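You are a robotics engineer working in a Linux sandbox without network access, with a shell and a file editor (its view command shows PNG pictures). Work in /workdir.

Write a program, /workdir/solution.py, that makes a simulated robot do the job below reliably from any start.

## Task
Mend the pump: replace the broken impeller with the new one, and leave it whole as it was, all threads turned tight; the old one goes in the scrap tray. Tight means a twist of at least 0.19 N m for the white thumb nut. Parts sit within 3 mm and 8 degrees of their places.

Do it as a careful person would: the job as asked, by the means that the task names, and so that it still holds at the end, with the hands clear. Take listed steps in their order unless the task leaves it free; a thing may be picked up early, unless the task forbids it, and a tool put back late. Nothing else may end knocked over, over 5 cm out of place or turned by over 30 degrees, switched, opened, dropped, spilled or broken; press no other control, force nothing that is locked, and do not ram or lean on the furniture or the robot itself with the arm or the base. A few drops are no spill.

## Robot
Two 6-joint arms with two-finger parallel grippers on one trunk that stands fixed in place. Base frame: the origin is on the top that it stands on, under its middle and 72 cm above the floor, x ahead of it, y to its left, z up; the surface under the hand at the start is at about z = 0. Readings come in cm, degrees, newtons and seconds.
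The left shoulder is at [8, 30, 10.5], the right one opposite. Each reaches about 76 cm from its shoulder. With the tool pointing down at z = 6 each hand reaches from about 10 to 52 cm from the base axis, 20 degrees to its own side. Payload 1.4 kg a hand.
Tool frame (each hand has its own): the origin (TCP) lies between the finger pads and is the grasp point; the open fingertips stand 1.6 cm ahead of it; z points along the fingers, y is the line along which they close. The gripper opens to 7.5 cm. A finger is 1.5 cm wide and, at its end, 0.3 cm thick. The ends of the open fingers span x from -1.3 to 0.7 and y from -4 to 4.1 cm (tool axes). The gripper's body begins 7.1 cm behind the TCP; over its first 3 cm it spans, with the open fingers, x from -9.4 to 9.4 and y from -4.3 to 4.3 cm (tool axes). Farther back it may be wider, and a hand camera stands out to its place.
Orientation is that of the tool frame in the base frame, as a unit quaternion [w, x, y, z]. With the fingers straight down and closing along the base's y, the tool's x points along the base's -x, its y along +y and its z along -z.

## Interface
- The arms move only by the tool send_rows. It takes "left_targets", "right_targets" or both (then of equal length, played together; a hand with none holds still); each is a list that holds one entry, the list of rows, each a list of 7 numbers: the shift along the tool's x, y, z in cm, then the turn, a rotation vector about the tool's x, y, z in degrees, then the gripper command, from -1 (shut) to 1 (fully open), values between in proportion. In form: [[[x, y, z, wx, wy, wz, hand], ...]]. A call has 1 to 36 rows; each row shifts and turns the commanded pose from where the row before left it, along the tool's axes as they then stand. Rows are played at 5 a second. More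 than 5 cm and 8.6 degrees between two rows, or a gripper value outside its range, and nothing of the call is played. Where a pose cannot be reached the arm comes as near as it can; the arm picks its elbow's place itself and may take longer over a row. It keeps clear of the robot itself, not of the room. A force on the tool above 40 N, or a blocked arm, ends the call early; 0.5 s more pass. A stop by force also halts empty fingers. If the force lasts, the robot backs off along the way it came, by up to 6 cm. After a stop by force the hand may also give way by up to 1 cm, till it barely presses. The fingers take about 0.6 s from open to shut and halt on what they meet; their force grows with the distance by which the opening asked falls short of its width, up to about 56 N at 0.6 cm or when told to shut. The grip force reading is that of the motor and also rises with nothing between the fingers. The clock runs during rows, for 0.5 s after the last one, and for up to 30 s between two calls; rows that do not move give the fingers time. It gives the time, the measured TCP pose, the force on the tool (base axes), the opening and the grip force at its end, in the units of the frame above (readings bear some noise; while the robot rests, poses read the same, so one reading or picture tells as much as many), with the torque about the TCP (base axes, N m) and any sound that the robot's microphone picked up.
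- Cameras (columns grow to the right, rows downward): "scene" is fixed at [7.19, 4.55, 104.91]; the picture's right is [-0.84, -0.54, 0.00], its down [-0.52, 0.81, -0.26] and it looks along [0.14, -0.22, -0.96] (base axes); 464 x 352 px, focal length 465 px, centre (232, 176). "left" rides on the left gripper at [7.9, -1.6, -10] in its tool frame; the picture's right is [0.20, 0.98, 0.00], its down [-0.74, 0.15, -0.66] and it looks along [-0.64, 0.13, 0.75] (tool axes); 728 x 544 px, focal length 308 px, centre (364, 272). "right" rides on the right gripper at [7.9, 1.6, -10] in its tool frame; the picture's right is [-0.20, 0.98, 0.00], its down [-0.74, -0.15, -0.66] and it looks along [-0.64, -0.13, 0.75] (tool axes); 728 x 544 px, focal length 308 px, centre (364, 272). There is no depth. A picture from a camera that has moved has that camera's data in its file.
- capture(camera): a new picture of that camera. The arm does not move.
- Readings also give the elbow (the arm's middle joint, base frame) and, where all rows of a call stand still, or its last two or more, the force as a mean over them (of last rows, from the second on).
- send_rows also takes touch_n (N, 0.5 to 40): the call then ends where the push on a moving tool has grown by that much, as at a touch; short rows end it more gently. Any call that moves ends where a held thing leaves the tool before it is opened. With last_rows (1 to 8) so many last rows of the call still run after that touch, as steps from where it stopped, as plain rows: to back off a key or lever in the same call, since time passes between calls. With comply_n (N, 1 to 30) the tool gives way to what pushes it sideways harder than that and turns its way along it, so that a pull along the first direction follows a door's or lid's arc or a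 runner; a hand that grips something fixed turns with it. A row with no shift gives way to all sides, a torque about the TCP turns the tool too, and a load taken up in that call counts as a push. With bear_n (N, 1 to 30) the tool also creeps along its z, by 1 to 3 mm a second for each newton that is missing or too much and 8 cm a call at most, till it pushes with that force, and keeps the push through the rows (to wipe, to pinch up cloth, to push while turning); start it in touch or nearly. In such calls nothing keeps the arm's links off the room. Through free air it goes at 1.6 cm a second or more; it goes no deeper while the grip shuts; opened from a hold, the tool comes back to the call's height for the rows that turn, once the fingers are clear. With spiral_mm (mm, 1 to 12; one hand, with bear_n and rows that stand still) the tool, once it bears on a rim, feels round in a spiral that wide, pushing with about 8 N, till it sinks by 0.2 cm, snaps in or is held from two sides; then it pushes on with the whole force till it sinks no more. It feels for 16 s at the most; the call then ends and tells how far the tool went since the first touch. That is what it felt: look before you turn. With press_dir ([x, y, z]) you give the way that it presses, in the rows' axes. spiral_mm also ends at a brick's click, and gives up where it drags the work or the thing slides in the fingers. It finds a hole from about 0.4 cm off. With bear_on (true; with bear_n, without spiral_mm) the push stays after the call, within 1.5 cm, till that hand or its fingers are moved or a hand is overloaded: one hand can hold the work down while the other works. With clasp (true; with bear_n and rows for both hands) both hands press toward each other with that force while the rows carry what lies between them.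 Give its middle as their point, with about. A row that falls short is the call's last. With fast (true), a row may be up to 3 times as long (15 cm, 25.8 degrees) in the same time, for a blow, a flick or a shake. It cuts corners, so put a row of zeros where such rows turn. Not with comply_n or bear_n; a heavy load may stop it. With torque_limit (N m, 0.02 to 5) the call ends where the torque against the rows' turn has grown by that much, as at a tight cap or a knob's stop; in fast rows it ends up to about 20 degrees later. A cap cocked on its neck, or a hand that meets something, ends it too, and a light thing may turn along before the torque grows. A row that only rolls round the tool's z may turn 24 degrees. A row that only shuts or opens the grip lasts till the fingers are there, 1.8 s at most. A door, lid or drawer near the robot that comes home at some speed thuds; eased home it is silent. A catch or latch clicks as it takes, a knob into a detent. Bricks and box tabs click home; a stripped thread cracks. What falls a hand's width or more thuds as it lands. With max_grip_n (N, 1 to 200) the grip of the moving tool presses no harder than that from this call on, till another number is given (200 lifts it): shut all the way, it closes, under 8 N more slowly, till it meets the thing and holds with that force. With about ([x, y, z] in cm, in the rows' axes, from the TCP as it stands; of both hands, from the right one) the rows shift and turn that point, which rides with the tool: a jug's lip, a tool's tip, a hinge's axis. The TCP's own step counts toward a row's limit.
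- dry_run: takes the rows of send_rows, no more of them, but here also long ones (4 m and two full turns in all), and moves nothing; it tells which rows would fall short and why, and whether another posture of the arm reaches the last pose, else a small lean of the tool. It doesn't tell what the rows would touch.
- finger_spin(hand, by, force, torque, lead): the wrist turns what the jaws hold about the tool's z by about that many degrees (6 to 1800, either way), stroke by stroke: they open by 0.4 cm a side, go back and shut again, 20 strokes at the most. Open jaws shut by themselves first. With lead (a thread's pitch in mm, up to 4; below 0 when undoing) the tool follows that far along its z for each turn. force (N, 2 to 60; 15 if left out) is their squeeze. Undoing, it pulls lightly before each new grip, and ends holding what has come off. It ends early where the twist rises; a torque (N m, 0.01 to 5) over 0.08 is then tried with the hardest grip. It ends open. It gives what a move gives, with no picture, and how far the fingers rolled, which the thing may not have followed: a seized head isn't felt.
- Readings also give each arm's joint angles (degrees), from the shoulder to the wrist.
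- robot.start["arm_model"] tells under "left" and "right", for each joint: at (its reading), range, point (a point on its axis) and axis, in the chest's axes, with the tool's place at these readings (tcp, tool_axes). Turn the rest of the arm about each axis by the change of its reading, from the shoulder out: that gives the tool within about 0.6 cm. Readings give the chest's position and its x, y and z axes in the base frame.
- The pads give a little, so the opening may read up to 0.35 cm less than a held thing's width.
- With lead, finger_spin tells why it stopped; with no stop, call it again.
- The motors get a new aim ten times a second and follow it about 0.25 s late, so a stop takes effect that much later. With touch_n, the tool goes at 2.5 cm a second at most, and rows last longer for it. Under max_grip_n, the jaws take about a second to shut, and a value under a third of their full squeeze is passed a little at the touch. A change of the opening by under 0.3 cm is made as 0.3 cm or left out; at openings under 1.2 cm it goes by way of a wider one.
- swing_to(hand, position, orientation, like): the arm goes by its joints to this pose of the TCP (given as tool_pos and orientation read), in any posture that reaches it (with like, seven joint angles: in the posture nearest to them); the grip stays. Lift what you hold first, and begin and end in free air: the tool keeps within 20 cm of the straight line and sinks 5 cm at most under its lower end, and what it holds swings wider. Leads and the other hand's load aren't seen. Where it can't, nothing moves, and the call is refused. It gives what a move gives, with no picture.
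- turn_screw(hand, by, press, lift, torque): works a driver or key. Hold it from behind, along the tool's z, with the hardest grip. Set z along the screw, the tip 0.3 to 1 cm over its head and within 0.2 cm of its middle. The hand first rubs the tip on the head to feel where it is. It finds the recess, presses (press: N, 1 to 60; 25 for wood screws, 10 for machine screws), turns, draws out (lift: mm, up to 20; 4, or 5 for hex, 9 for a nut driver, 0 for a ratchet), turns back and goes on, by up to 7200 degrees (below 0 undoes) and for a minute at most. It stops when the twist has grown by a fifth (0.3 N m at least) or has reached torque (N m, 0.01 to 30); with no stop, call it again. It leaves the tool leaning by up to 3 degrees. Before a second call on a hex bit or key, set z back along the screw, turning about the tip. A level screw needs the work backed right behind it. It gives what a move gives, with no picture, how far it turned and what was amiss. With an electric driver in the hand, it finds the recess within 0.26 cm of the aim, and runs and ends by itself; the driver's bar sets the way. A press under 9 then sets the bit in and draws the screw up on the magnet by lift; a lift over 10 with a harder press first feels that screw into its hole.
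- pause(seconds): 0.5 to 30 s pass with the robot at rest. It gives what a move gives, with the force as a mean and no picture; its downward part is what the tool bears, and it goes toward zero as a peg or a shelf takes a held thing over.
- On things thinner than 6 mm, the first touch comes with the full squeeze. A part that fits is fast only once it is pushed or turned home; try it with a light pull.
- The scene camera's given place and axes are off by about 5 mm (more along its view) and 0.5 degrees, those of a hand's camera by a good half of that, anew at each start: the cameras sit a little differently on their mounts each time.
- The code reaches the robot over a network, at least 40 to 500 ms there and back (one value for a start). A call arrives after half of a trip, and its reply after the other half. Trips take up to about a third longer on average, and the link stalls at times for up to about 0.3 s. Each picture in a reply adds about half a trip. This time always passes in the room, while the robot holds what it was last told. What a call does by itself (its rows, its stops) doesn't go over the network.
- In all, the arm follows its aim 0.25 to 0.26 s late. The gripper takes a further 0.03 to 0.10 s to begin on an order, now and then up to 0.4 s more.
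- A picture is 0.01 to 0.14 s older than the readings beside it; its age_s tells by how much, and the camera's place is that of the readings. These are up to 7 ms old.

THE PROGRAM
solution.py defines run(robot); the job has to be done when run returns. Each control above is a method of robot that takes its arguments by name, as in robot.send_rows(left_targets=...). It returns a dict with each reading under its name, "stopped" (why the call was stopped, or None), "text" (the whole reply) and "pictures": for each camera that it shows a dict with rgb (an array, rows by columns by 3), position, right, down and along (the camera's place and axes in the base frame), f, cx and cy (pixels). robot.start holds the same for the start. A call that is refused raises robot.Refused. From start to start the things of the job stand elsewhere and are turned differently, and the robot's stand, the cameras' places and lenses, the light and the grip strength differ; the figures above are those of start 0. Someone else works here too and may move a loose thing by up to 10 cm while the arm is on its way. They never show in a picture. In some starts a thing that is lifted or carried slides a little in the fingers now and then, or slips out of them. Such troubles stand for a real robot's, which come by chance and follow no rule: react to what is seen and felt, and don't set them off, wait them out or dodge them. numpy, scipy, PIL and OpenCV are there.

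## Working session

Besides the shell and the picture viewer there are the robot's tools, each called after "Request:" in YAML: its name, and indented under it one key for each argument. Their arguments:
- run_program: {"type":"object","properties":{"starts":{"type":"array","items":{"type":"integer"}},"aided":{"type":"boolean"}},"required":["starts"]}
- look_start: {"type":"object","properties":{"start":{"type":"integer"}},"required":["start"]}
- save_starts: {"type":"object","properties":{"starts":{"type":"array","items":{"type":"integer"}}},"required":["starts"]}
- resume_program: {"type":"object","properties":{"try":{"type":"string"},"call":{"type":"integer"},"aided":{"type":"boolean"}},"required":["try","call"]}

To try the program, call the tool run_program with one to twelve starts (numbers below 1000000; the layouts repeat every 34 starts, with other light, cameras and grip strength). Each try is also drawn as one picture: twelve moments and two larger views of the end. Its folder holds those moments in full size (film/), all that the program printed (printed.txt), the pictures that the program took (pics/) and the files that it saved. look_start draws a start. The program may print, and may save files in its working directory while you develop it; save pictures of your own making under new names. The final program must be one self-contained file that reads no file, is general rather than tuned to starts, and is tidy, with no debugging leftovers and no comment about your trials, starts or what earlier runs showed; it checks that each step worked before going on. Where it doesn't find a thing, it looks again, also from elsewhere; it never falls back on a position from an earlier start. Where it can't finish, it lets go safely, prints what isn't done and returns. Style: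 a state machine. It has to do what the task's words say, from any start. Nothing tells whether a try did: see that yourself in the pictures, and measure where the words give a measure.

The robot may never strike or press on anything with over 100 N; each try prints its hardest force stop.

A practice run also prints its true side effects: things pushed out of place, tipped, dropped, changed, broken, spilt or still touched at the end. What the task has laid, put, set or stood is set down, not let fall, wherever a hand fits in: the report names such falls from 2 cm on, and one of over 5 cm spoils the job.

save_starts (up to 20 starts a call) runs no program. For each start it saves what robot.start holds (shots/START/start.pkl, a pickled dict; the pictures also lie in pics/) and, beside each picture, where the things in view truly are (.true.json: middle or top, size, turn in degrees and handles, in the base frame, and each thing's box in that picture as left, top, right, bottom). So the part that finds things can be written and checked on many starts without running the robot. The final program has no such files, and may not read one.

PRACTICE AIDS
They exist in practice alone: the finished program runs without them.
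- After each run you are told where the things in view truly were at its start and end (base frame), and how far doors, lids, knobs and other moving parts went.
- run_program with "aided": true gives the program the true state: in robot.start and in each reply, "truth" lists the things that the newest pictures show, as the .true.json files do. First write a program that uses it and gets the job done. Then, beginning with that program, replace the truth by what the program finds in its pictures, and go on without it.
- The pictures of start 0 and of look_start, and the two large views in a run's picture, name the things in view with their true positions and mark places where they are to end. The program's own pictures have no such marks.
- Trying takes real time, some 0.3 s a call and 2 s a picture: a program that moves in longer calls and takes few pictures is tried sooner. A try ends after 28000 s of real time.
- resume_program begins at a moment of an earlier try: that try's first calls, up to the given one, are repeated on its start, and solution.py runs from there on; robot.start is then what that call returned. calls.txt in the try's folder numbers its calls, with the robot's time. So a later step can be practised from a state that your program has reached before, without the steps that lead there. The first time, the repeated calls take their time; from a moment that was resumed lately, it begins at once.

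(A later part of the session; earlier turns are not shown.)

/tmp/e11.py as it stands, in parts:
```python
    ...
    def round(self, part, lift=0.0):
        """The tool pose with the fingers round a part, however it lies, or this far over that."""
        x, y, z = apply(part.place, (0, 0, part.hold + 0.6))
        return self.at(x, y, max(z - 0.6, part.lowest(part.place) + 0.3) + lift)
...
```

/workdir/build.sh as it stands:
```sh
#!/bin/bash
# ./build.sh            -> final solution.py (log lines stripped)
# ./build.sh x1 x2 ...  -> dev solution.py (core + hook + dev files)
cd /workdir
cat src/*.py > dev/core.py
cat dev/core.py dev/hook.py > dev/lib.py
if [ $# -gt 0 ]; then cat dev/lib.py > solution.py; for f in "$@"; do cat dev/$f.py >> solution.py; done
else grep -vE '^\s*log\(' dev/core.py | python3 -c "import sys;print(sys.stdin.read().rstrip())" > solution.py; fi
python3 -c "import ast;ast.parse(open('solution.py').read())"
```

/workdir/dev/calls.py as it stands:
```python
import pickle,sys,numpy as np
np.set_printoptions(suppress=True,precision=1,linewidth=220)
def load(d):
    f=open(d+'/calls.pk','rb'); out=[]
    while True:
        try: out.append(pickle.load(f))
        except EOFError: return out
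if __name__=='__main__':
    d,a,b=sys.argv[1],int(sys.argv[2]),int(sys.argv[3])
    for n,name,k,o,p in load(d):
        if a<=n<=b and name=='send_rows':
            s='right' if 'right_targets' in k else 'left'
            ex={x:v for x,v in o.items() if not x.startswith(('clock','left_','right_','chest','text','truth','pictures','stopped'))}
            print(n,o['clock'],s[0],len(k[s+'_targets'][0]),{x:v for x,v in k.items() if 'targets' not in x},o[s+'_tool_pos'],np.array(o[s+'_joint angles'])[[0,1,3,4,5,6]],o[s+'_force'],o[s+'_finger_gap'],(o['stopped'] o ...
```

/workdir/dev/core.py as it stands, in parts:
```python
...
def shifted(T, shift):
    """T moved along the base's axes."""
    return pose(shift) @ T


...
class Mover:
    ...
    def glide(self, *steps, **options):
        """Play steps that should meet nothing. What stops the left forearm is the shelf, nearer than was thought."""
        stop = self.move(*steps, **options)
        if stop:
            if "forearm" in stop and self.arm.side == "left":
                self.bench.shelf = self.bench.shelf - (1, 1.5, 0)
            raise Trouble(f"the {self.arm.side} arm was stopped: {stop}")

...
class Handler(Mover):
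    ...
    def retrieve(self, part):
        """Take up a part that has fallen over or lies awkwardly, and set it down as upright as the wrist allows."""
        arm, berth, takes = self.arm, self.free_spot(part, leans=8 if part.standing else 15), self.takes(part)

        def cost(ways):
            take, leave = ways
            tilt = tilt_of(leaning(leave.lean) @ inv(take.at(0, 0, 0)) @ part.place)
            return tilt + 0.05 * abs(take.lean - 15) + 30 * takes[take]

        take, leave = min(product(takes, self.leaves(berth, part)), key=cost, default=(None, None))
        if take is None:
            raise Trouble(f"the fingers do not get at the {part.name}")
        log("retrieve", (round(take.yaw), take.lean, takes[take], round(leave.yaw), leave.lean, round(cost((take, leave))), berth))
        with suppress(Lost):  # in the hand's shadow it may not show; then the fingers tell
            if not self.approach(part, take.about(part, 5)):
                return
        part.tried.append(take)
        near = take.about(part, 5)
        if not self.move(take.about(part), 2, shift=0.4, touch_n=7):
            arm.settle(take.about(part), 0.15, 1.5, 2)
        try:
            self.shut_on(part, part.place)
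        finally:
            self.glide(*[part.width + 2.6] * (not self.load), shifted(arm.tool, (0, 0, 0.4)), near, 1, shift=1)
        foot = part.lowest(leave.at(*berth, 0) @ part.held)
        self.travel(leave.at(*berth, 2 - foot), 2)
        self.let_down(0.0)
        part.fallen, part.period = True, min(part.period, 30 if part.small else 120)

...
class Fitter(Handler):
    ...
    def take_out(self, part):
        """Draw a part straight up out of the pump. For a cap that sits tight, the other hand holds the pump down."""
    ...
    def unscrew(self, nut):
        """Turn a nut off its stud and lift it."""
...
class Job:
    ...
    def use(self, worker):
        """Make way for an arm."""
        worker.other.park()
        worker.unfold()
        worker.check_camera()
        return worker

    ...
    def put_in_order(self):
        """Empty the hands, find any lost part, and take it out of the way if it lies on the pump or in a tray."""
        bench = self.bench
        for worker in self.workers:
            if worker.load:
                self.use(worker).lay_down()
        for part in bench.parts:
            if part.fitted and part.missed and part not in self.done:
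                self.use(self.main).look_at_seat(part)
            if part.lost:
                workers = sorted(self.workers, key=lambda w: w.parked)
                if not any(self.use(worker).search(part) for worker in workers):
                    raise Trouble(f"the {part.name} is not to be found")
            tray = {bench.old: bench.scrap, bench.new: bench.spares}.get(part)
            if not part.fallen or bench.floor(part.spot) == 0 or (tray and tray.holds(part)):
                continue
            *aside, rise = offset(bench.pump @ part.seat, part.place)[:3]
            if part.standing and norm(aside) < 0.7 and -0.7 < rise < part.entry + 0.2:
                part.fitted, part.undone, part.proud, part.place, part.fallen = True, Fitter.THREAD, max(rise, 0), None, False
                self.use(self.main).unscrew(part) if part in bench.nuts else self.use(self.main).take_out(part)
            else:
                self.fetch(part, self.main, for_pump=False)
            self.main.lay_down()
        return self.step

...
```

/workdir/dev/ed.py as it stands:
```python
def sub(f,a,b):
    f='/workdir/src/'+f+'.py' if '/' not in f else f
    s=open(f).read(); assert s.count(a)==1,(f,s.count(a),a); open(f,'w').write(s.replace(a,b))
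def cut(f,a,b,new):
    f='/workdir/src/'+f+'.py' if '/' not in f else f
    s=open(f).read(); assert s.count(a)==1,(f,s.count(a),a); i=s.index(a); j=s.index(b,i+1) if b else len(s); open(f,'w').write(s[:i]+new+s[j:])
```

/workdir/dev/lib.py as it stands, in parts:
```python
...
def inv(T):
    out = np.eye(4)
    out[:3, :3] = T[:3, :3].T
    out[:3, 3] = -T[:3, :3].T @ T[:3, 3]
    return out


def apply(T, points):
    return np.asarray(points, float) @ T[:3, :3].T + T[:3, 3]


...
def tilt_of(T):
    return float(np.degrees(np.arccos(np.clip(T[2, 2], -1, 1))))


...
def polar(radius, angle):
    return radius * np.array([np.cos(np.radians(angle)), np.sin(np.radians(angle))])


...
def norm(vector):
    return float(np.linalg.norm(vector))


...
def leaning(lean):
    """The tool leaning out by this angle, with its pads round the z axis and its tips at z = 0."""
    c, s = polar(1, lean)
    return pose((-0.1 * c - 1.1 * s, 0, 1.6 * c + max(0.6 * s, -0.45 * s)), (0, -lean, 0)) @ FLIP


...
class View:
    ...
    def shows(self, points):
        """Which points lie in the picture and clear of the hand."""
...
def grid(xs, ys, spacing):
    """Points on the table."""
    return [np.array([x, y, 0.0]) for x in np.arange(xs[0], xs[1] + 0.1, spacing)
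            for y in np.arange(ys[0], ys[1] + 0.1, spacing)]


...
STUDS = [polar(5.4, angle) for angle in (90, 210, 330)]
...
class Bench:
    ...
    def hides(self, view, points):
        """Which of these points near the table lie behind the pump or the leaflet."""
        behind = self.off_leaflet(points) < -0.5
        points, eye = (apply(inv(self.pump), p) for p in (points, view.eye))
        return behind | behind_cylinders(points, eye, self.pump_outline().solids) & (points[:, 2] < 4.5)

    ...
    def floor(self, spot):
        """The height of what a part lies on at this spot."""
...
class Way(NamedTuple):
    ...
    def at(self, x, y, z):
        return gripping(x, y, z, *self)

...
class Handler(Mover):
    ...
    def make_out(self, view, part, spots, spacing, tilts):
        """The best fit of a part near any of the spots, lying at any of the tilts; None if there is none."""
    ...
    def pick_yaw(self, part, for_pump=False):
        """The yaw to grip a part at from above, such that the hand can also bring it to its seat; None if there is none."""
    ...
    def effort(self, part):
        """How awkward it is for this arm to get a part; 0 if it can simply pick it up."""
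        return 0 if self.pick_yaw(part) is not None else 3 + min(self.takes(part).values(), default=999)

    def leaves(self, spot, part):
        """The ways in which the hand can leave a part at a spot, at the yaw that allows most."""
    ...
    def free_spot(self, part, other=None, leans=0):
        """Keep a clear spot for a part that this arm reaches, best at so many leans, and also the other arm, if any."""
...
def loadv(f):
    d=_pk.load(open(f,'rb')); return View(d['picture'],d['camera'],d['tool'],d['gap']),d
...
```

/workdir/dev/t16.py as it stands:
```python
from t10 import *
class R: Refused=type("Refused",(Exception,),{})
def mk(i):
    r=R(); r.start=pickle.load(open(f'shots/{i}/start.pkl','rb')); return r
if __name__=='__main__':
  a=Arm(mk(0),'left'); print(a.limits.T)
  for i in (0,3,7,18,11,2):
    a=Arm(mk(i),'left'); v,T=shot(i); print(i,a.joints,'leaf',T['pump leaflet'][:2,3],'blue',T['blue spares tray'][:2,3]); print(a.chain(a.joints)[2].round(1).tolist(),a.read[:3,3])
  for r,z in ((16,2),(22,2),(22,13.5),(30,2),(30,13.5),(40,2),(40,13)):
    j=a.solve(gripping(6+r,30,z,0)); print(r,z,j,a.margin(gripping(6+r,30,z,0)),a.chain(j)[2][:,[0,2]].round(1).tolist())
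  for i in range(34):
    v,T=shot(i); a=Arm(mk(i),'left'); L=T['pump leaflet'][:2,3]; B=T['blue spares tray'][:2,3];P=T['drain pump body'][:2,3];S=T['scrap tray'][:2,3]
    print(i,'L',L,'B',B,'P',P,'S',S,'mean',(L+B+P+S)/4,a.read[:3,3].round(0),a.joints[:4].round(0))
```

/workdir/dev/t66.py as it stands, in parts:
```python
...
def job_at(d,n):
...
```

```bash
cd /workdir && cat > /tmp/e2.py <<'EOF'
import sys; sys.path.insert(0,'dev')
from ed import *
sub('f2_handler','''            self.glide(*[part.width + 2.6] * (not self.load), shifted(arm.tool, (0, 0, 0.4)), near, 1, shift=1)
''','''            opening = 0.0 if self.load else part.width + 2.6
            self.glide(opening, shifted(arm.tool, (0, 0, 0.4)), near, 1, shift=1)
''')
sub('g_job','''                self.use(self.main).unscrew(part) if part in bench.nuts else self.use(self.main).take_out(part)
''','''                take = self.use(self.main).unscrew if part in bench.nuts else self.use(self.main).take_out
                take(part)
''')
EOF
python3 /tmp/e2.py && ./build.sh xa && (timeout 560 python3 dev/mock.py $(seq 0 16) > /tmp/m1.txt 2>&1 & timeout 560 python3 dev/mock.py $(seq 17 33) > /tmp/m2.txt 2>&1; wait); cat /tmp/m1.txt /tmp/m2.txt | cut -c1-420
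```

```text
0 sim 1079s calls 442 cpu 15s apart 2.3 shelf 3.0 The pump is mended. |  []  [] []
1 sim 1158s calls 479 cpu 16s apart 2.6 shelf 1.9 The pump is mended. |  [] ['use', 'park', 'stand_by', 'glide', '(30.14 24.12 14.50 | 0.6 0.3 -0.5)', 10] [] []
2 sim 1218s calls 512 cpu 21s apart 2.6 shelf 3.3 The pump is mended. |  []  [] []
3 sim 1136s calls 465 cpu 16s apart 2.3 shelf 2.1 The pump is mended. |  [] ['use', 'park', 'stand_by', 'glide', '(30.10 24.06 14.50 | 0.7 0.3 -0.6)', 9] [] []
4 sim 1104s calls 451 cpu 31s apart 2.6 shelf 2.4 The pump is mended. |  []  [] []
5 sim 1173s calls 482 cpu 18s apart 2.6 shelf 2.1 The pump is mended. |  [] ['use', 'park', 'stand_by', 'glide', '(30.09 24.14 14.50 | 0.5 0.2 -0.3)', 10] [] []
6 sim 1162s calls 481 cpu 17s apart 2.3 shelf 1.2 The pump is mended. |  [] ['use', 'park', 'stand_by', 'glide', '(30.16 24.13 14.50 | 0.6 0.5 -0.5)', 10] [] []
7 sim 1075s calls 440 cpu 15s apart 2.4 shelf 3.0 The pump is mended. |  []  [] []
8 sim 1087s calls 452 cpu 21s apart 3.2 shelf 2.7 The pump is mended. |  []  [] []
9 sim 1168s calls 476 cpu 16s apart 2.8 shelf 0.7 The pump is mended. |  [] ['use', 'park', 'stand_by', 'glide', '(30.08 24.12 14.50 | 0.5 0.2 -0.5)', 10] [] []
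10 sim 1142s calls 467 cpu 17s apart 2.5 shelf 1.0 The pump is mended. |  [] ['use', 'park', 'stand_by', 'glide', '(30.15 24.13 14.50 | 0.6 0.3 -0.5)', 9] [] []
11 sim 1071s calls 440 cpu 14s apart 2.2 shelf 3.4 The pump is mended. |  []  [] []
12 sim 1133s calls 466 cpu 15s apart 2.5 shelf 2.2 The pump is mended. |  [] ['lay_down', 'hold_over', 'travel', 'glide', '(24.53 13.54 9.48 | -2.4 14.8 9.0)', 12] [] []
13 sim 1137s calls 464 cpu 16s apart 2.4 shelf 2.5 The pump is mended. |  []  [] []
14 sim 1140s calls 467 cpu 16s apart 2.4 shelf 2.2 The pump is mended. |  [] ['use', 'park', 'stand_by', 'glide', '(30.13 24.08 14.50 | 0.7 0.3 -0.6)', 9] [] []
15 sim 1095s calls 449 cpu 26s apart 2.2 shelf 2.8 The pump is mended. |  []  [] []
16 sim 1138s calls 466 cpu 16s apart 3.1 shelf 2.4 The pump is mended. |  []  [] []
17 sim 1099s calls 452 cpu 21s apart 3.2 shelf 2.3 The pump is mended. |  []  [] []
18 sim 1157s calls 477 cpu 16s apart 2.7 shelf 3.6 The pump is mended. |  []  [] []
19 sim 1130s calls 464 cpu 17s apart 3.0 shelf 3.2 The pump is mended. |  []  [] []
20 sim 1138s calls 466 cpu 17s apart 2.5 shelf 3.5 The pump is mended. |  []  [] []
21 sim 1136s calls 464 cpu 19s apart 2.6 shelf 2.9 The pump is mended. |  []  [] []
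22 sim 1177s calls 484 cpu 17s apart 2.3 shelf 2.1 The pump is mended. |  [] ['use', 'park', 'stand_by', 'glide', '(39.95 29.59 14.50 | 0.5 0.5 0.5)', 14] [] []
23 sim 1134s calls 464 cpu 18s apart 2.6 shelf 3.2 The pump is mended. |  []  [] []
24 sim 1139s calls 467 cpu 17s apart 2.2 shelf 1.8 The pump is mended. |  [] ['use', 'park', 'stand_by', 'glide', '(30.10 24.15 14.50 | 0.5 0.3 -0.7)', 10] [] []
25 sim 1125s calls 463 cpu 16s apart 2.5 shelf 3.2 The pump is mended. |  []  [] []
26 sim 1098s calls 452 cpu 20s apart 1.8 shelf 3.6 The pump is mended. |  []  [] []
27 sim 1141s calls 465 cpu 17s apart 2.6 shelf 1.4 The pump is mended. |  [] ['use', 'park', 'stand_by', 'glide', '(30.10 24.17 14.50 | 0.5 0.3 -0.6)', 10] [] []
28 sim 1145s calls 467 cpu 17s apart 2.4 shelf 2.5 The pump is mended. |  []  [] []
29 sim 1145s calls 465 cpu 16s apart 2.6 shelf 1.6 The pump is mended. |  [] ['use', 'park', 'stand_by', 'glide', '(30.07 24.14 14.50 | 0.6 0.2 -0.3)', 10] [] []
30 sim 1095s calls 453 cpu 21s apart 3.2 shelf 2.9 The pump is mended. |  []  [] []
31 sim 1147s calls 465 cpu 16s apart 2.3 shelf 1.7 The pump is mended. |  [] ['use', 'park', 'stand_by', 'glide', '(30.11 24.19 14.50 | 0.5 0.3 -0.3)', 10] [] []
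32 sim 1150s calls 470 cpu 16s apart 2.4 shelf 2.3 The pump is mended. |  []  [] []
33 sim 1075s calls 443 cpu 15s apart 2.1 shelf 2.9 The pump is mended. |  []  [] []
```

```bash
cd /workdir && cat dev/t67.py dev/t68.py dev/hook.py dev/xa.py dev/res.py; ls runs | tail -20
```

```text
# at which calls did the pump truly move, and what was the arm doing
import sys,glob; sys.path.insert(0,'dev')
from calls import load
import numpy as np
for d in sorted(sum((glob.glob(a) for a in sys.argv[1:]),[])):
    last=None
    try: C=load(d)
    except Exception: continue
    for n,name,k,o,p in C:
        b=[t for t in o.get('truth',[]) or [] if 'body' in t['name']]
        if not b: continue
        v=np.array([*b[0]['centre'][:2],b[0]['yaw']])
        if last is not None:
            dv=v-last[0]; dv[2]=(dv[2]+180)%360-180
            if np.hypot(*dv[:2])>0.45 or abs(dv[2])>3:
                s='right' if 'right_targets' in k else 'left'
                rows=np.array(k[s+'_targets'][0]) if name=='send_rows' else np.zeros((1,7))
                print(d[5:],f'#{last[1]}->{n}',name,dv,'rows',len(rows),'roll',rows[:,5].sum().round(),'|roll|',abs(rows[:,5]).sum().round(),'T',o[s+'_wrist_torque'][2],'F',o[s+'_force'],'tool',o[s+'_tool_pos'],'pump',v)
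        last=v,n
import sys; sys.path.insert(0,'dev')
from lib import *
import glob,pickle
from t66 import job_at
if __name__=='__main__':
    ims=[]
    for d,f in (('032_start450','v327_thumb_nut_1'),('032_start459','v179_cap'),('032_start467','v256_search'),('032_start471','v160_search'),('032_start462','v302_search'),('032_start455','v169_search')):
        v,_=loadv(f'runs/{d}/{f}.pkl'); job=job_at('runs/'+d,int(f[1:4])); b=job.bench
        fit=v.locate(body_outline(False),b.pump,0.8); P=fit.place
        if d.endswith('55'): fit=v.locate(body_outline(False).join(cover_outline(),upright(0,0,7.9)),b.pump,0.8); P=fit.place
        im=cv2.resize(np.clip(255*(v.rgb/255.)**0.6,0,255).astype(np.uint8),None,fx=2,fy=2,interpolation=cv2.INTER_CUBIC)
        def box(x0,x1,y0,y1,z0,z1,c):
            C=np.array([(x,y,z) for x in (x0,x1) for y in (y0,y1) for z in (z0,z1)]); U=((v.project(apply(P,C))+.5)*2).astype(int)
            for i in range(8):
                for j in (1,2,4):
                    if not i&j: cv2.line(im,tuple(map(int,U[i])),tuple(map(int,U[i+j])),c,1)
        box(-8.4,8.4,-6.67,6.67,0.75,0.75,(0,255,0)); box(-3,3,-3,3,1.5,4.2,(255,0,255)); box(3,7.2,-3,3,1,5,(0,255,255))
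        c=(v.project(apply(P,(1,0,3)))*2).astype(int); im=np.pad(im,((400,400),(400,400),(0,0)))[c[1]+400-260:c[1]+400+260,c[0]+400-260:c[0]+400+260]
        ims.append(im); print(d,round(fit.score,2))
    save('/tmp/m.png',np.vstack([np.hstack(ims[:3]),np.hstack(ims[3:])]))
import pickle as _pk
np.set_printoptions(suppress=True,precision=2,linewidth=220)
def f6(T): return '(%.2f %.2f %.2f | %.1f %.1f %.1f)'%(*T[:3,3],*(np.degrees([np.arctan2(-T[1,2],abs(T[2,2])),np.arctan2(T[0,2],abs(T[2,2]))])),yaw_of(T if T[2,2]>0 else T@FLIP))
_STD=('clock','left_','right_','chest','text','truth','pictures','stopped',"right joints","left joints")
def st(a,tag=''):
    r=a.reply; ex={k:v for k,v in r.items() if not k.startswith(_STD)}
    print(f"{tag} t={r['clock']} #{_N[0]} tool={f6(a.tool)} F={a.force} Tq={a.torque} gap={a.gap} gf={r[a.side+'_finger_force']} J={a.joints[[3,5]]} stop={r['stopped']} {ex or ''}")
_N=[0]; _LOG=[]
class Spy:
    def __init__(s,r): s._r=r; s.start=r.start; s.Refused=r.Refused; s.truth=r.start.get('truth')
    def __getattr__(s,n):
        f=getattr(s._r,n)
        def g(**k):
            _N[0]+=1; o=f(**k)
            _pk.dump((_N[0],n,k,{a:b for a,b in o.items() if a not in('pictures','text')},{c:{a:b for a,b in p.items() if a!='rgb'} for c,p in o.get('pictures',{}).items()}),open('calls.pk','ab'))
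            if o.get('truth'): s.truth=o['truth']
            return o
        return g
def tr(robot,*names):
    print('   truth:','; '.join(f"{t['name']} {t['centre']} y{t['yaw']} t{t.get('tilt')}" for t in robot.truth if 'centre' in t and any(n in t['name'] for n in names)))
def draw(v,items,sc=2):
    im=cv2.resize(v.rgb,None,fx=sc,fy=sc,interpolation=cv2.INTER_CUBIC)
    for o,T in items:
        _,u,n=v.trace(o,T)
        for p in u: cv2.circle(im,(int(round((p[0]+.5)*sc-.5)),int(round((p[1]+.5)*sc-.5))),1,(255,0,255),-1)
    return im
def keep(v,tag,**k):
    _pk.dump(dict(picture=dict(rgb=v.rgb,f=v.f,cx=v.centre[0]+.5,cy=v.centre[1]+.5),camera=v.camera,tool=v.tool,gap=v.gap,**k),open(f'v{_N[0]:03d}_{tag}.pkl','wb'))
    cv2.imwrite(f'v{_N[0]:03d}_{tag}.png',v.rgb[...,::-1])
def loadv(f):
    d=_pk.load(open(f,'rb')); return View(d['picture'],d['camera'],d['tool'],d['gap']),d
def save(n,im): cv2.imwrite(n,im[...,::-1])
_SPY=[None]
def _spy(): return _SPY[0]
Spy.__reduce_ex__=lambda s,p:(_spy,())
def tshort(names=None,near=None):
    T=_SPY[0].truth or []
    return ' '.join(f"{t['name'].split()[-1] if 'impeller' not in t['name'] else t['name'][:3]}{t['centre']}y{t['yaw']:.0f}t{t.get('tilt')}".replace(', ',',') for t in T if 'centre' in t and 'leaflet' not in t['name'] and (near is None or norm(np.array(t['centre'][:2])-near[:2])<3.0))
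KEEP=[True]
def log(tag,x=None,fit=None,shape=None):
    if isinstance(x,View):
        print(f"  #{_N[0]} see {tag} {fit.score:.2f} n={fit.count} {f6(fit.place)} | {tshort(near=fit.place[:3,3])}" if fit else f"  #{_N[0]} pic {tag}")
        if KEEP[0]: keep(x,tag.replace(' ','_'),P=fit.place if fit else None)
    elif isinstance(x,Arm):
        r=x.reply; G=x.tool@inv(LEANING); C=x.aim@inv(LEANING)
        ex={k:v for k,v in r.items() if not k.startswith(_STD)}
        print(f"  #{_N[0]} t={r['clock']} {tag} {f6(G)} lag={C[:3,3]-G[:3,3]} F={x.force} Tz={x.torque[2]} gap={x.gap} {(r['stopped'] or '')[:70]} {ex or ''} | {tshort(near=G[:3,3])}")
    elif isinstance(x,Exception):
        if not isinstance(x,Trouble):
            import traceback; print('BUG',traceback.format_exc())
    elif type(x).__name__=='Job':
        print(f"== {x.state.__name__} #{_N[0]} t={x.main.arm.reply['clock']}"); checkpoint(x,x.state.__name__,False)
    else: print(f"  #{_N[0]} {tag}",'' if x is None else x)
def checkpoint(obj,tag,say=True):
    import sys,types
    m=sys.modules['sol']=types.ModuleType('sol')
    for n,o in list(globals().items()):
        if isinstance(o,(type,types.FunctionType)) and o.__module__ in('<run_path>','sol'): o.__module__='sol'; setattr(m,n,o)
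    _pk.dump((obj,_N[0]),open(f'state_{_N[0]:03d}_{tag}.pk','wb'))
def restore(robot,blob):
    import base64,zlib,io
    class U(_pk.Unpickler):
        def find_class(s,m,n): return globals()[{'Worker':'Fitter'}.get(n,n)] if m=='sol' else super().find_class(m,n)
    obj,_N[0]=U(io.BytesIO(zlib.decompress(base64.b64decode(blob)))).load(); return obj
def upgrade(job):
    for w in job.workers: w.arm.robot.start['pictures'].setdefault(w.arm.side,next(iter(w.arm.robot.start['pictures'].values()),None))
    for w in job.workers:
        a=w.arm
        if not hasattr(a,'datum'):
            ahead=pointing_down(*(a.base+(34,0)),11.4,0); a.datum=a.influence(a.solve(ahead),ahead[:3,3])*np.c_[[1,1,0,0,0,0]]
        if 'folded' not in vars(w): w.folded=w.parked
        if not hasattr(a,'checked'):
            a.checked=a.mount is not None; a.mount=a.given_mount if a.mount is None else a.mount
            w.waiting=a.body(a.solve(w.folded_pose(w.rest_azimuth)))
    return job
import sys as _sys
def run(robot):
    _out=_sys.stdout; f=open('log.txt','w')
    class Tee:
        def write(s,t): f.write(t); f.flush(); s.buf+=t; *L,s.buf=s.buf.split('\n'); [_out.write(l[:200]+'\n') for l in L if not l.startswith(('  ','=='))]
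        def flush(s): pass
    t=_sys.stdout=Tee(); t.buf=''
    robot=_SPY[0]=Spy(robot); job=None
    if 'BLOBS' in globals() and robot.start['clock']>1:
        key=min(BLOBS,key=lambda c:abs(c-robot.start['clock'])); job=restore(robot,BLOBS[key]); B=Bench()
        for p,q in zip(job.bench.parts,B.parts):
            for k,v in vars(q).items():
                if k not in ('fitted','berth','place','held','gripped','lost','fallen','undone','proud','period') or not hasattr(p,k): setattr(p,k,v)
        for p,q in ((job.bench.scrap,B.scrap),(job.bench.spares,B.spares)): p.height,p.coloured=q.height,q.coloured
        upgrade(job)
    job=job or Job(robot)
    if 'TRIES' in globals(): Job.TRIES=TRIES
    try: experiment(job,robot) if 'experiment' in globals() else job.run()
    finally: _sys.stdout=_out
import sys,base64,zlib,os,re
B={}
for f in sys.argv[1:]:
    n=int(re.search(r'state_(\d+)',f).group(1)); t=[float(l.split()[1]) for l in open(os.path.dirname(f)+'/calls.txt') if l.split()[0]==str(n)][0]
    B[t]=base64.b64encode(zlib.compress(open(f,'rb').read())); print(f,n,t)
open('/workdir/dev/blob.py','w').write("BLOBS=%r\n"%B)
029_start426
029_start427
029_start428
029_start430
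029_start431
029_start432
030_start428
031_start415
032_start415
032_start443
032_start450
032_start455
032_start459
032_start462
032_start467
032_start469
032_start470
032_start471
032_start473
032_start475
```

```bash
cd /workdir && cat > dev/t69.py <<'EOF'
# offline: retrieve plans for the parts as they were last seen
import sys,time; sys.path.insert(0,'dev')
from lib import *
from t66 import job_at
import lib
lib.log=lambda *a,**k:None
def plan(w,part):
    t=time.time(); e=w.effort(part); t1=time.time()-t
    if e==0: return f'{w.arm.side} effort 0 yaw {w.pick_yaw(part):.0f} ({t1:.1f}s)'
    if e>900: return f'{w.arm.side} none ({t1:.1f}s)'
    berth,takes=w.free_spot(part,leans=8 if part.standing else 15),w.takes(part)
    def cost(ways):
        take,leave=ways
        return tilt_of(leaning(leave.lean)@inv(take.at(0,0,0))@part.place)+0.05*abs(take.lean-15)+30*takes[take]
    L=w.leaves(berth,part)
    take,leave=min(product(takes,L),key=cost)
    return f'{w.arm.side} effort {e} n{len(takes)} take {take.yaw:.0f},{take.lean} snag {takes[take]} leave {leave.yaw:.0f},{leave.lean} (n{len(L)}) tilt after {tilt_of(leaning(leave.lean)@inv(take.at(0,0,0))@part.place):.0f} berth {berth} ({t1:.1f}s,{time.time()-t:.1f}s)'
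if __name__=='__main__':
  for a in sys.argv[1:]:
    s,n=a.split(':'); d=f'runs/032_start{s}'; job=job_at(d,int(n)); b=job.bench
    for p in b.parts:
        if p.place is not None and p.fallen and not p.lost:
            print(s,p.name,'in pump',apply(inv(b.pump),(*p.spot,0))[:2],'z',p.place[2,3].round(2),'tilt',round(tilt_of(p.place)))
            for w in job.workers: print('   ',plan(w,p))
EOF
for s in 467 459 415 450 475 471 462 455 469; do echo $s $(ls runs/032_start$s | grep state_ | sed 's/state_//;s/.pk//' | tail -22 | tr '\n' ' '); done
```

```text
467 146_take_off_nut 158_back_off 159_put_in_order 164_take_off_cap 164_take_off_cover 181_scrap_old_impeller 198_fit_new_impeller 227_fit_cap 236_back_off 238_fit_cap 238_put_in_order 248_back_off 249_put_in_order 260_back_off 261_back_off 261_put_in_order 262_back_off 262_put_in_order 263_back_off 263_put_in_order 264_give_up 264_put_in_order
459 011_get_ready 022_fetch_spare 022_put_in_order 022_take_off_nut 057_take_off_nut 094_take_off_nut 131_take_off_cover 131_take_off_nut 148_take_off_cap 162_back_off 163_put_in_order 181_back_off 183_put_in_order 185_back_off 187_put_in_order 189_back_off 191_put_in_order 193_back_off 194_put_in_order 196_back_off 198_put_in_order 200_give_up
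415 040_put_in_order 045_take_off_nut 078_take_off_nut 111_take_off_cover 111_take_off_nut 129_take_off_cap 170_scrap_old_impeller 188_fit_new_impeller 220_fit_cap 229_back_off 230_put_in_order 242_back_off 244_put_in_order 257_back_off 259_put_in_order 277_back_off 279_put_in_order 289_back_off 291_put_in_order 304_back_off 306_put_in_order 316_give_up
450 172_put_in_order 208_scrap_old_impeller 226_fit_new_impeller 252_fit_cap 280_fit_cover 308_screw_on_nut 329_back_off 331_put_in_order 342_screw_on_nut 347_back_off 349_put_in_order 362_screw_on_nut 367_back_off 369_put_in_order 376_screw_on_nut 381_back_off 383_put_in_order 407_back_off 408_back_off 408_put_in_order 409_give_up 409_put_in_order
475 468_back_off 469_put_in_order 474_screw_on_nut 478_back_off 480_put_in_order 480_screw_on_nut 485_back_off 487_put_in_order 487_screw_on_nut 493_back_off 495_put_in_order 495_screw_on_nut 546_back_off 548_survey 558_get_ready 566_back_off 567_survey 577_get_ready 585_put_in_order 585_screw_on_nut 663_screw_on_nut 663_stand_clear
471 249_fit_new_impeller 278_fit_cap 310_fit_cover 313_back_off 314_put_in_order 331_fit_cover 346_back_off 348_fit_cover 348_put_in_order 350_back_off 351_fit_cover 351_put_in_order 353_back_off 354_fit_cover 354_put_in_order 356_back_off 357_fit_cover 357_put_in_order 359_back_off 360_fit_cover 360_put_in_order 362_give_up
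462 143_take_off_nut 160_take_off_cap 177_scrap_old_impeller 194_fit_new_impeller 221_fit_cap 277_fit_cover 290_back_off 291_put_in_order 305_back_off 306_put_in_order 320_back_off 321_put_in_order 341_back_off 342_put_in_order 359_fit_cover 378_back_off 380_fit_cover 380_put_in_order 384_back_off 385_fit_cover 385_put_in_order 389_give_up
455 136_put_in_order 177_take_off_cap 177_take_off_cover 184_back_off 186_survey 196_get_ready 204_back_off 205_survey 215_get_ready 223_back_off 224_survey 234_get_ready 242_back_off 243_survey 253_get_ready 261_back_off 262_survey 272_get_ready 280_back_off 281_survey 291_get_ready 299_give_up
469 265_take_off_cap 282_fit_new_impeller 310_fit_cap 314_back_off 315_back_off 315_fit_cap 315_put_in_order 316_back_off 316_fit_cap 316_put_in_order 317_back_off 317_fit_cap 317_put_in_order 318_back_off 318_fit_cap 318_put_in_order 319_back_off 319_fit_cap 319_put_in_order 320_fit_cap 320_give_up 320_put_in_order
```

```bash
cd /workdir && python3 dev/t69.py 467:262 467:250 459:186 415:245 415:280 450:383 450:349 475:470 475:481 471:350 462:306 462:381; for s in 467 459 415 450 471 462; do echo "--- $s"; grep -v '^  ' runs/032_start$s/log.txt | grep -v '^==' | tail -12 | cut -c1-170; done
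```

```text
467 thumb nut 1 in pump [ 0.1  21.39] z 0.06 tilt 0
    right effort 0 yaw 63 (0.1s)
    left effort 3 n8 take -45,32 snag 0 leave -132,32 (n16) tilt after 0 berth [21.  2.] (0.4s,13.2s)
467 cover in pump [11.93  8.11] z 0.3 tilt 6
    right effort 0 yaw 11 (0.0s)
    left none (0.9s)
467 cap in pump [0.9 5.5] z 2.17 tilt 180
    right none (0.0s)
    left none (0.0s)
467 thumb nut 1 in pump [ 0.1  21.39] z 0.06 tilt 0
    right effort 0 yaw 63 (0.0s)
    left effort 3 n8 take -45,32 snag 0 leave -132,32 (n16) tilt after 0 berth [21.  2.] (0.3s,12.6s)
467 cover in pump [11.93  8.11] z 0.3 tilt 6
    right effort 0 yaw 11 (0.0s)
    left none (0.9s)
415 thumb nut 1 in pump [ 5.99 12.93] z -0.09 tilt 0
    right effort 0 yaw 26 (0.1s)
    left none (0.6s)
415 cap in pump [-0.99  2.08] z 8.05 tilt 90
    right effort 7 n55 take 333,17 snag 4 leave -89,-38 (n16) tilt after 90 berth [ 43.5 -29.5] (0.7s,2.4s)
    left effort 7 n11 take 333,27 snag 4 leave -4,-33 (n16) tilt after 90 berth [12.   9.5] (0.8s,27.4s)
415 thumb nut 1 in pump [ 5.99 12.93] z -0.09 tilt 0
    right effort 0 yaw 26 (0.0s)
    left none (0.6s)
475 thumb nut 3 in pump [ 2.71 -7.77] z 0.38 tilt 38
    right effort 5 n5 take 355,42 snag 2 leave 109,2 (n16) tilt after 2 berth [ 18. -10.] (0.1s,9.5s)
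    left effort 5 n4 take 355,42 snag 2 leave 7,2 (n15) tilt after 2 berth [22.5 -2.5] (0.1s,16.8s)
471 cover in pump [-4.22 25.82] z 1.43 tilt 43
    right effort 3 n16 take -0,22 snag 0 leave 70,42 (n17) tilt after 23 berth [ 37.5 -41.5] (0.2s,1.8s)
    left effort 3 n11 take -0,22 snag 0 leave -111,17 (n12) tilt after 48 berth [39. 17.] (0.2s,19.0s)
462 thumb nut 3 in pump [10.47 10.11] z 1.38 tilt 180
    right effort 3 n28 take -35,-18 snag 0 leave 68,32 (n15) tilt after 130 berth [ 36. -31.] (0.4s,2.3s)
    left none (0.3s)
462 thumb nut 3 in pump [10.47 10.11] z 1.38 tilt 180
    right effort 3 n43 take 105,32 snag 0 leave -72,-38 (n17) tilt after 110 berth [ 36. -31.] (0.5s,2.4s)
    left none (0.3s)
462 cover in pump [  0.92 -42.84] z 3.22 tilt 56
    right none (0.4s)
    left effort 3 n26 take 180,-8 snag 0 leave -120,12 (n10) tilt after 36 berth [39. 11.] (0.5s,12.7s)
--- 467
DROP ('thumb nut 1', 'out', 5.4) (32.15 -12.35 13.72 | 0.3 0.7 34.6)
take_off_nut: the thumb nut 1 slipped out of the fingers
DROP ('cover', 'out', 14) (35.47 -23.15 14.64 | -0.6 -0.3 13.4)
take_off_cover: the cover slipped out of the fingers
fit_cap: the fingers did not get the cap
fit_cap: the cap slipped out of the fingers
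put_in_order: the fingers do not get at the cap
put_in_order: the fingers do not get at the cap
put_in_order: the fingers do not get at the cap
put_in_order: the fingers do not get at the cap
put_in_order: the fingers do not get at the cap
Stopped at fit_cap. Not done: thumb nut 1, thumb nut 2, thumb nut 3, cover, cap.
--- 459
plan (35.1, 18.8) [('cap', 'out', 6), ('new impeller', 'in', 9)]
DROP ('cap', 'out', 6) (35.99 13.89 13.33 | -0.6 -0.6 -21.7)
take_off_cap: the cap slipped out of the fingers
put_in_order: the cap is not where it was
put_in_order: the right arm was stopped: right hand out of reach, approached as far as the arm can
put_in_order: the right arm was stopped: right hand out of reach, approached as far as the arm can
put_in_order: the right arm was stopped: right hand out of reach, approached as far as the arm can
put_in_order: the right arm was stopped: right hand out of reach, approached as far as the arm can
put_in_order: the right arm was stopped: right hand out of reach, approached as far as the arm can
Stopped at take_off_cap. Not done: thumb nut 1, thumb nut 2, thumb nut 3, cover, cap, old impeller, new impeller.
--- 415
plan (29.8, -14.3) [('cap', 'in', 2.5), ('thumb nut 1', 'out', 14)]
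DROP ('thumb nut 1', 'out', 14) (37.33 -26.59 12.05 | -0.3 0.3 25.9)
take_off_nut: the thumb nut 1 slipped out of the fingers
DROP ('cap', 'in', 2.5) (31.30 -15.16 13.39 | 0.2 0.1 30.5)
fit_cap: the cap slipped out of the fingers
put_in_order: the right arm was stopped: stopped in row 9 (right hand): the force on the tool passed its limit at 47 N (the readings are from after the stop); the command
put_in_order: the right arm was stopped: stopped in row 10 (right hand): the force on the tool passed its limit at 46 N (the readings are from after the stop); the comman
put_in_order: the cap is not where it was
put_in_order: the cap is not where it was
put_in_order: the cap is not where it was
put_in_order: the cap is not where it was
Stopped at fit_cap. Not done: thumb nut 1, thumb nut 2, thumb nut 3, cover, cap.
--- 450
DROP ('thumb nut 1', 'out', 9) (25.37 9.85 13.95 | -0.3 -0.1 -16.7)
take_off_nut: the thumb nut 1 slipped out of the fingers
DROP ('old impeller', 'out', 6) (25.57 15.02 14.67 | 0.5 -0.1 -36.5)
scrap_old_impeller: the old impeller slipped out of the fingers
screw_on_nut: the thumb nut 1 is not where it was
screw_on_nut: the thumb nut 1 is not where it was
screw_on_nut: the thumb nut 1 is not where it was
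screw_on_nut: the thumb nut 1 is not where it was
put_in_order: the fingers do not get at the thumb nut 1
put_in_order: the fingers do not get at the thumb nut 1
put_in_order: the fingers do not get at the thumb nut 1
Stopped at screw_on_nut. Not done: thumb nut 1, thumb nut 2, thumb nut 3.
--- 471
plan (21.5, -5.2) [('cover', 'out', 4)]
DROP ('cover', 'out', 4) (25.91 -2.07 14.35 | 0.6 -0.5 64.3)
take_off_cover: the cover slipped out of the fingers
fit_cover: the cover is not where it was
fit_cover: the fingers did not get the cover
fit_cover: the right arm was stopped: right hand out of reach, approached as far as the arm can
fit_cover: the right arm was stopped: right hand out of reach, approached as far as the arm can
fit_cover: the right arm was stopped: right hand out of reach, approached as far as the arm can
fit_cover: the right arm was stopped: right hand out of reach, approached as far as the arm can
fit_cover: the right arm was stopped: right hand out of reach, approached as far as the arm can
Stopped at fit_cover. Not done: thumb nut 1, thumb nut 2, thumb nut 3, cover.
--- 462
plan (20.9, -7.8) [('cover', 'in', 9), ('thumb nut 3', 'out', 7)]
DROP ('thumb nut 3', 'out', 7) (25.37 -14.03 13.95 | -0.2 0.3 40.2)
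take_off_nut: the thumb nut 3 slipped out of the fingers
DROP ('cover', 'in', 9) (28.11 -12.12 14.45 | 0.5 0.1 38.9)
fit_cover: the cover slipped out of the fingers
put_in_order: the right arm was stopped: right hand out of reach, approached as far as the arm can
put_in_order: the right arm was stopped: right hand out of reach, approached as far as the arm can
put_in_order: the cover is not where it was
fit_cover: the fingers did not get the cover
fit_cover: the left arm was stopped: left hand out of reach, approached as far as the arm can
fit_cover: the left arm was stopped: left hand out of reach, approached as far as the arm can
Stopped at fit_cover. Not done: thumb nut 1, thumb nut 2, thumb nut 3, cover.
```

```bash
cd /workdir && cat > dev/t70.py <<'EOF'
import sys,time; sys.path.insert(0,'dev')
from lib import *
from t66 import job_at
from calls import load
import lib,glob
lib.log=lambda *a,**k:None
def truth(d,n,name):
    out=None
    for m,_,k,o,p in load(d):
        for t in o.get('truth',[]) or []:
            if name in t['name'] and 'centre' in t and m<=n+3: out=(m,t['centre'],t['yaw'],t.get('tilt'))
    return out
if __name__=='__main__':
  for a in sys.argv[1:]:
    s,n,k=a.split(':'); d=glob.glob(f'runs/*{s}')[-1]; n=int(n); job=job_at(d,n); b=job.bench; p=b.parts[int(k)]
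    f=glob.glob(f'{d}/v{n:03d}_*.pkl')[0]; v,_=loadv(f); p.lost=True
    spots=[s for s in grid((0,52),(-62,62),4) if apply(inv(b.leaflet),s)[0]<0]+[apply(b.pump,(*s,0)) for s in (*STUDS,(0,0))]
    spots=np.array([(*s[:2],b.floor(s)) for s in spots]+[apply(b.pump@p.seat,(0,0,0.3))])
    whole=np.all([v.shows(spots+(*polar(2,a),0.5)) for a in range(0,360,90)],0)&~b.hides(v,spots+(0,0,.5))&(np.linalg.norm(spots-v.eye,axis=1)<38)
    t=time.time(); fit=job.main.make_out(v,p,spots[whole],4,p.tilts)
    print(f[5:],p.name,fit and (round(fit.score,2),round(tilt_of(fit.place)),apply(fit.place,p.outline.middle)),truth(d,n,{3:'cover',4:'cap',5:'broken',6:'new'}.get(int(k),'nut')),f'{time.time()-t:.0f}s',flush=True)
EOF
ls runs/032_start471 runs/032_start462 runs/032_start455 runs/032_start469| grep 'search.pkl' | tr '\n' ' '; (python3 dev/t70.py 032_start471:158:3 032_start471:160:3 032_start471:170:3 032_start462:294:3 032_start462:298:3 > /tmp/o1 2>&1 & python3 dev/t70.py 032_start455:163:3 032_start455:169:3 032_start455:171:3 > /tmp/o2 2>&1; wait); cat /tmp/o1 /tmp/o2
```

```text
v139_search.pkl v141_search.pkl v143_search.pkl v145_search.pkl v147_search.pkl v149_search.pkl v151_search.pkl v153_search.pkl v163_search.pkl v165_search.pkl v167_search.pkl v169_search.pkl v171_search.pkl v173_search.pkl v175_search.pkl v177_search.pkl v141_search.pkl v143_search.pkl v294_search.pkl v296_search.pkl v298_search.pkl v300_search.pkl v302_search.pkl v304_search.pkl v309_search.pkl v311_search.pkl v313_search.pkl v315_search.pkl v317_search.pkl v319_search.pkl v324_search.pkl v326_search.pkl v328_search.pkl v330_search.pkl v332_search.pkl v334_search.pkl v336_search.pkl v338_search.pkl v345_search.pkl v347_search.pkl v349_search.pkl v351_search.pkl v353_search.pkl v355_search.pkl v357_search.pkl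 v359_search.pkl v106_search.pkl v108_search.pkl v204_search.pkl v206_search.pkl v208_search.pkl v210_search.pkl v212_search.pkl v214_search.pkl v216_search.pkl v218_search.pkl v225_search.pkl v227_search.pkl v229_search.pkl v231_search.pkl v233_search.pkl v235_search.pkl v237_search.pkl v239_search.pkl v251_search.pkl v253_search.pkl v255_search.pkl v257_search.pkl v259_search.pkl v261_search.pkl v263_search.pkl v265_search.pkl v158_search.pkl v160_search.pkl v162_search.pkl v164_search.pkl v166_search.pkl v168_search.pkl v170_search.pkl v172_search.pkl v179_search.pkl v181_search.pkl v183_search.pkl v185_search.pkl v187_search.pkl v189_search.pkl v191_search.pkl v193_search.pkl v317_search.pkl v319_search.pkl v321_search.pkl v323_search.pkl v325_search.pkl v327_search.pkl v329_search.pkl v331_search.pkl 032_start471/v158_search.pkl cover None (161, [34.3, 9.8, 3.5], -20.0, 123) 4s
032_start471/v160_search.pkl cover None (163, [34.3, 9.8, 3.5], -20.0, 123) 4s
032_start471/v170_search.pkl cover (0.7, 124, array([38.9,  4.9,  3.1])) (173, [34.3, 9.8, 3.5], -20.0, 123) 4s
032_start462/v294_search.pkl cover (0.56, 123, array([23.7, -5. , 10.2])) (136, [21.7, -8.6, 10.0], -129.0, 0) 4s
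032_start462/v298_search.pkl cover (0.92, 123, array([31.6,  8.9,  2.9])) (136, [21.7, -8.6, 10.0], -129.0, 0) 5s
032_start455/v163_search.pkl cover (0.77, 3, array([ 26.6, -12.6,  10.5])) (166, [28.2, -11.2, 10.0], -82.0, 0) 2s
032_start455/v169_search.pkl cover (0.91, 4, array([ 26.7, -12.5,  10.6])) (172, [28.2, -11.2, 10.0], -82.0, 0) 4s
032_start455/v171_search.pkl cover (0.85, 123, array([45.3, -3.5,  2.9])) (174, [28.2, -11.2, 10.0], -82.0, 0) 3s
```

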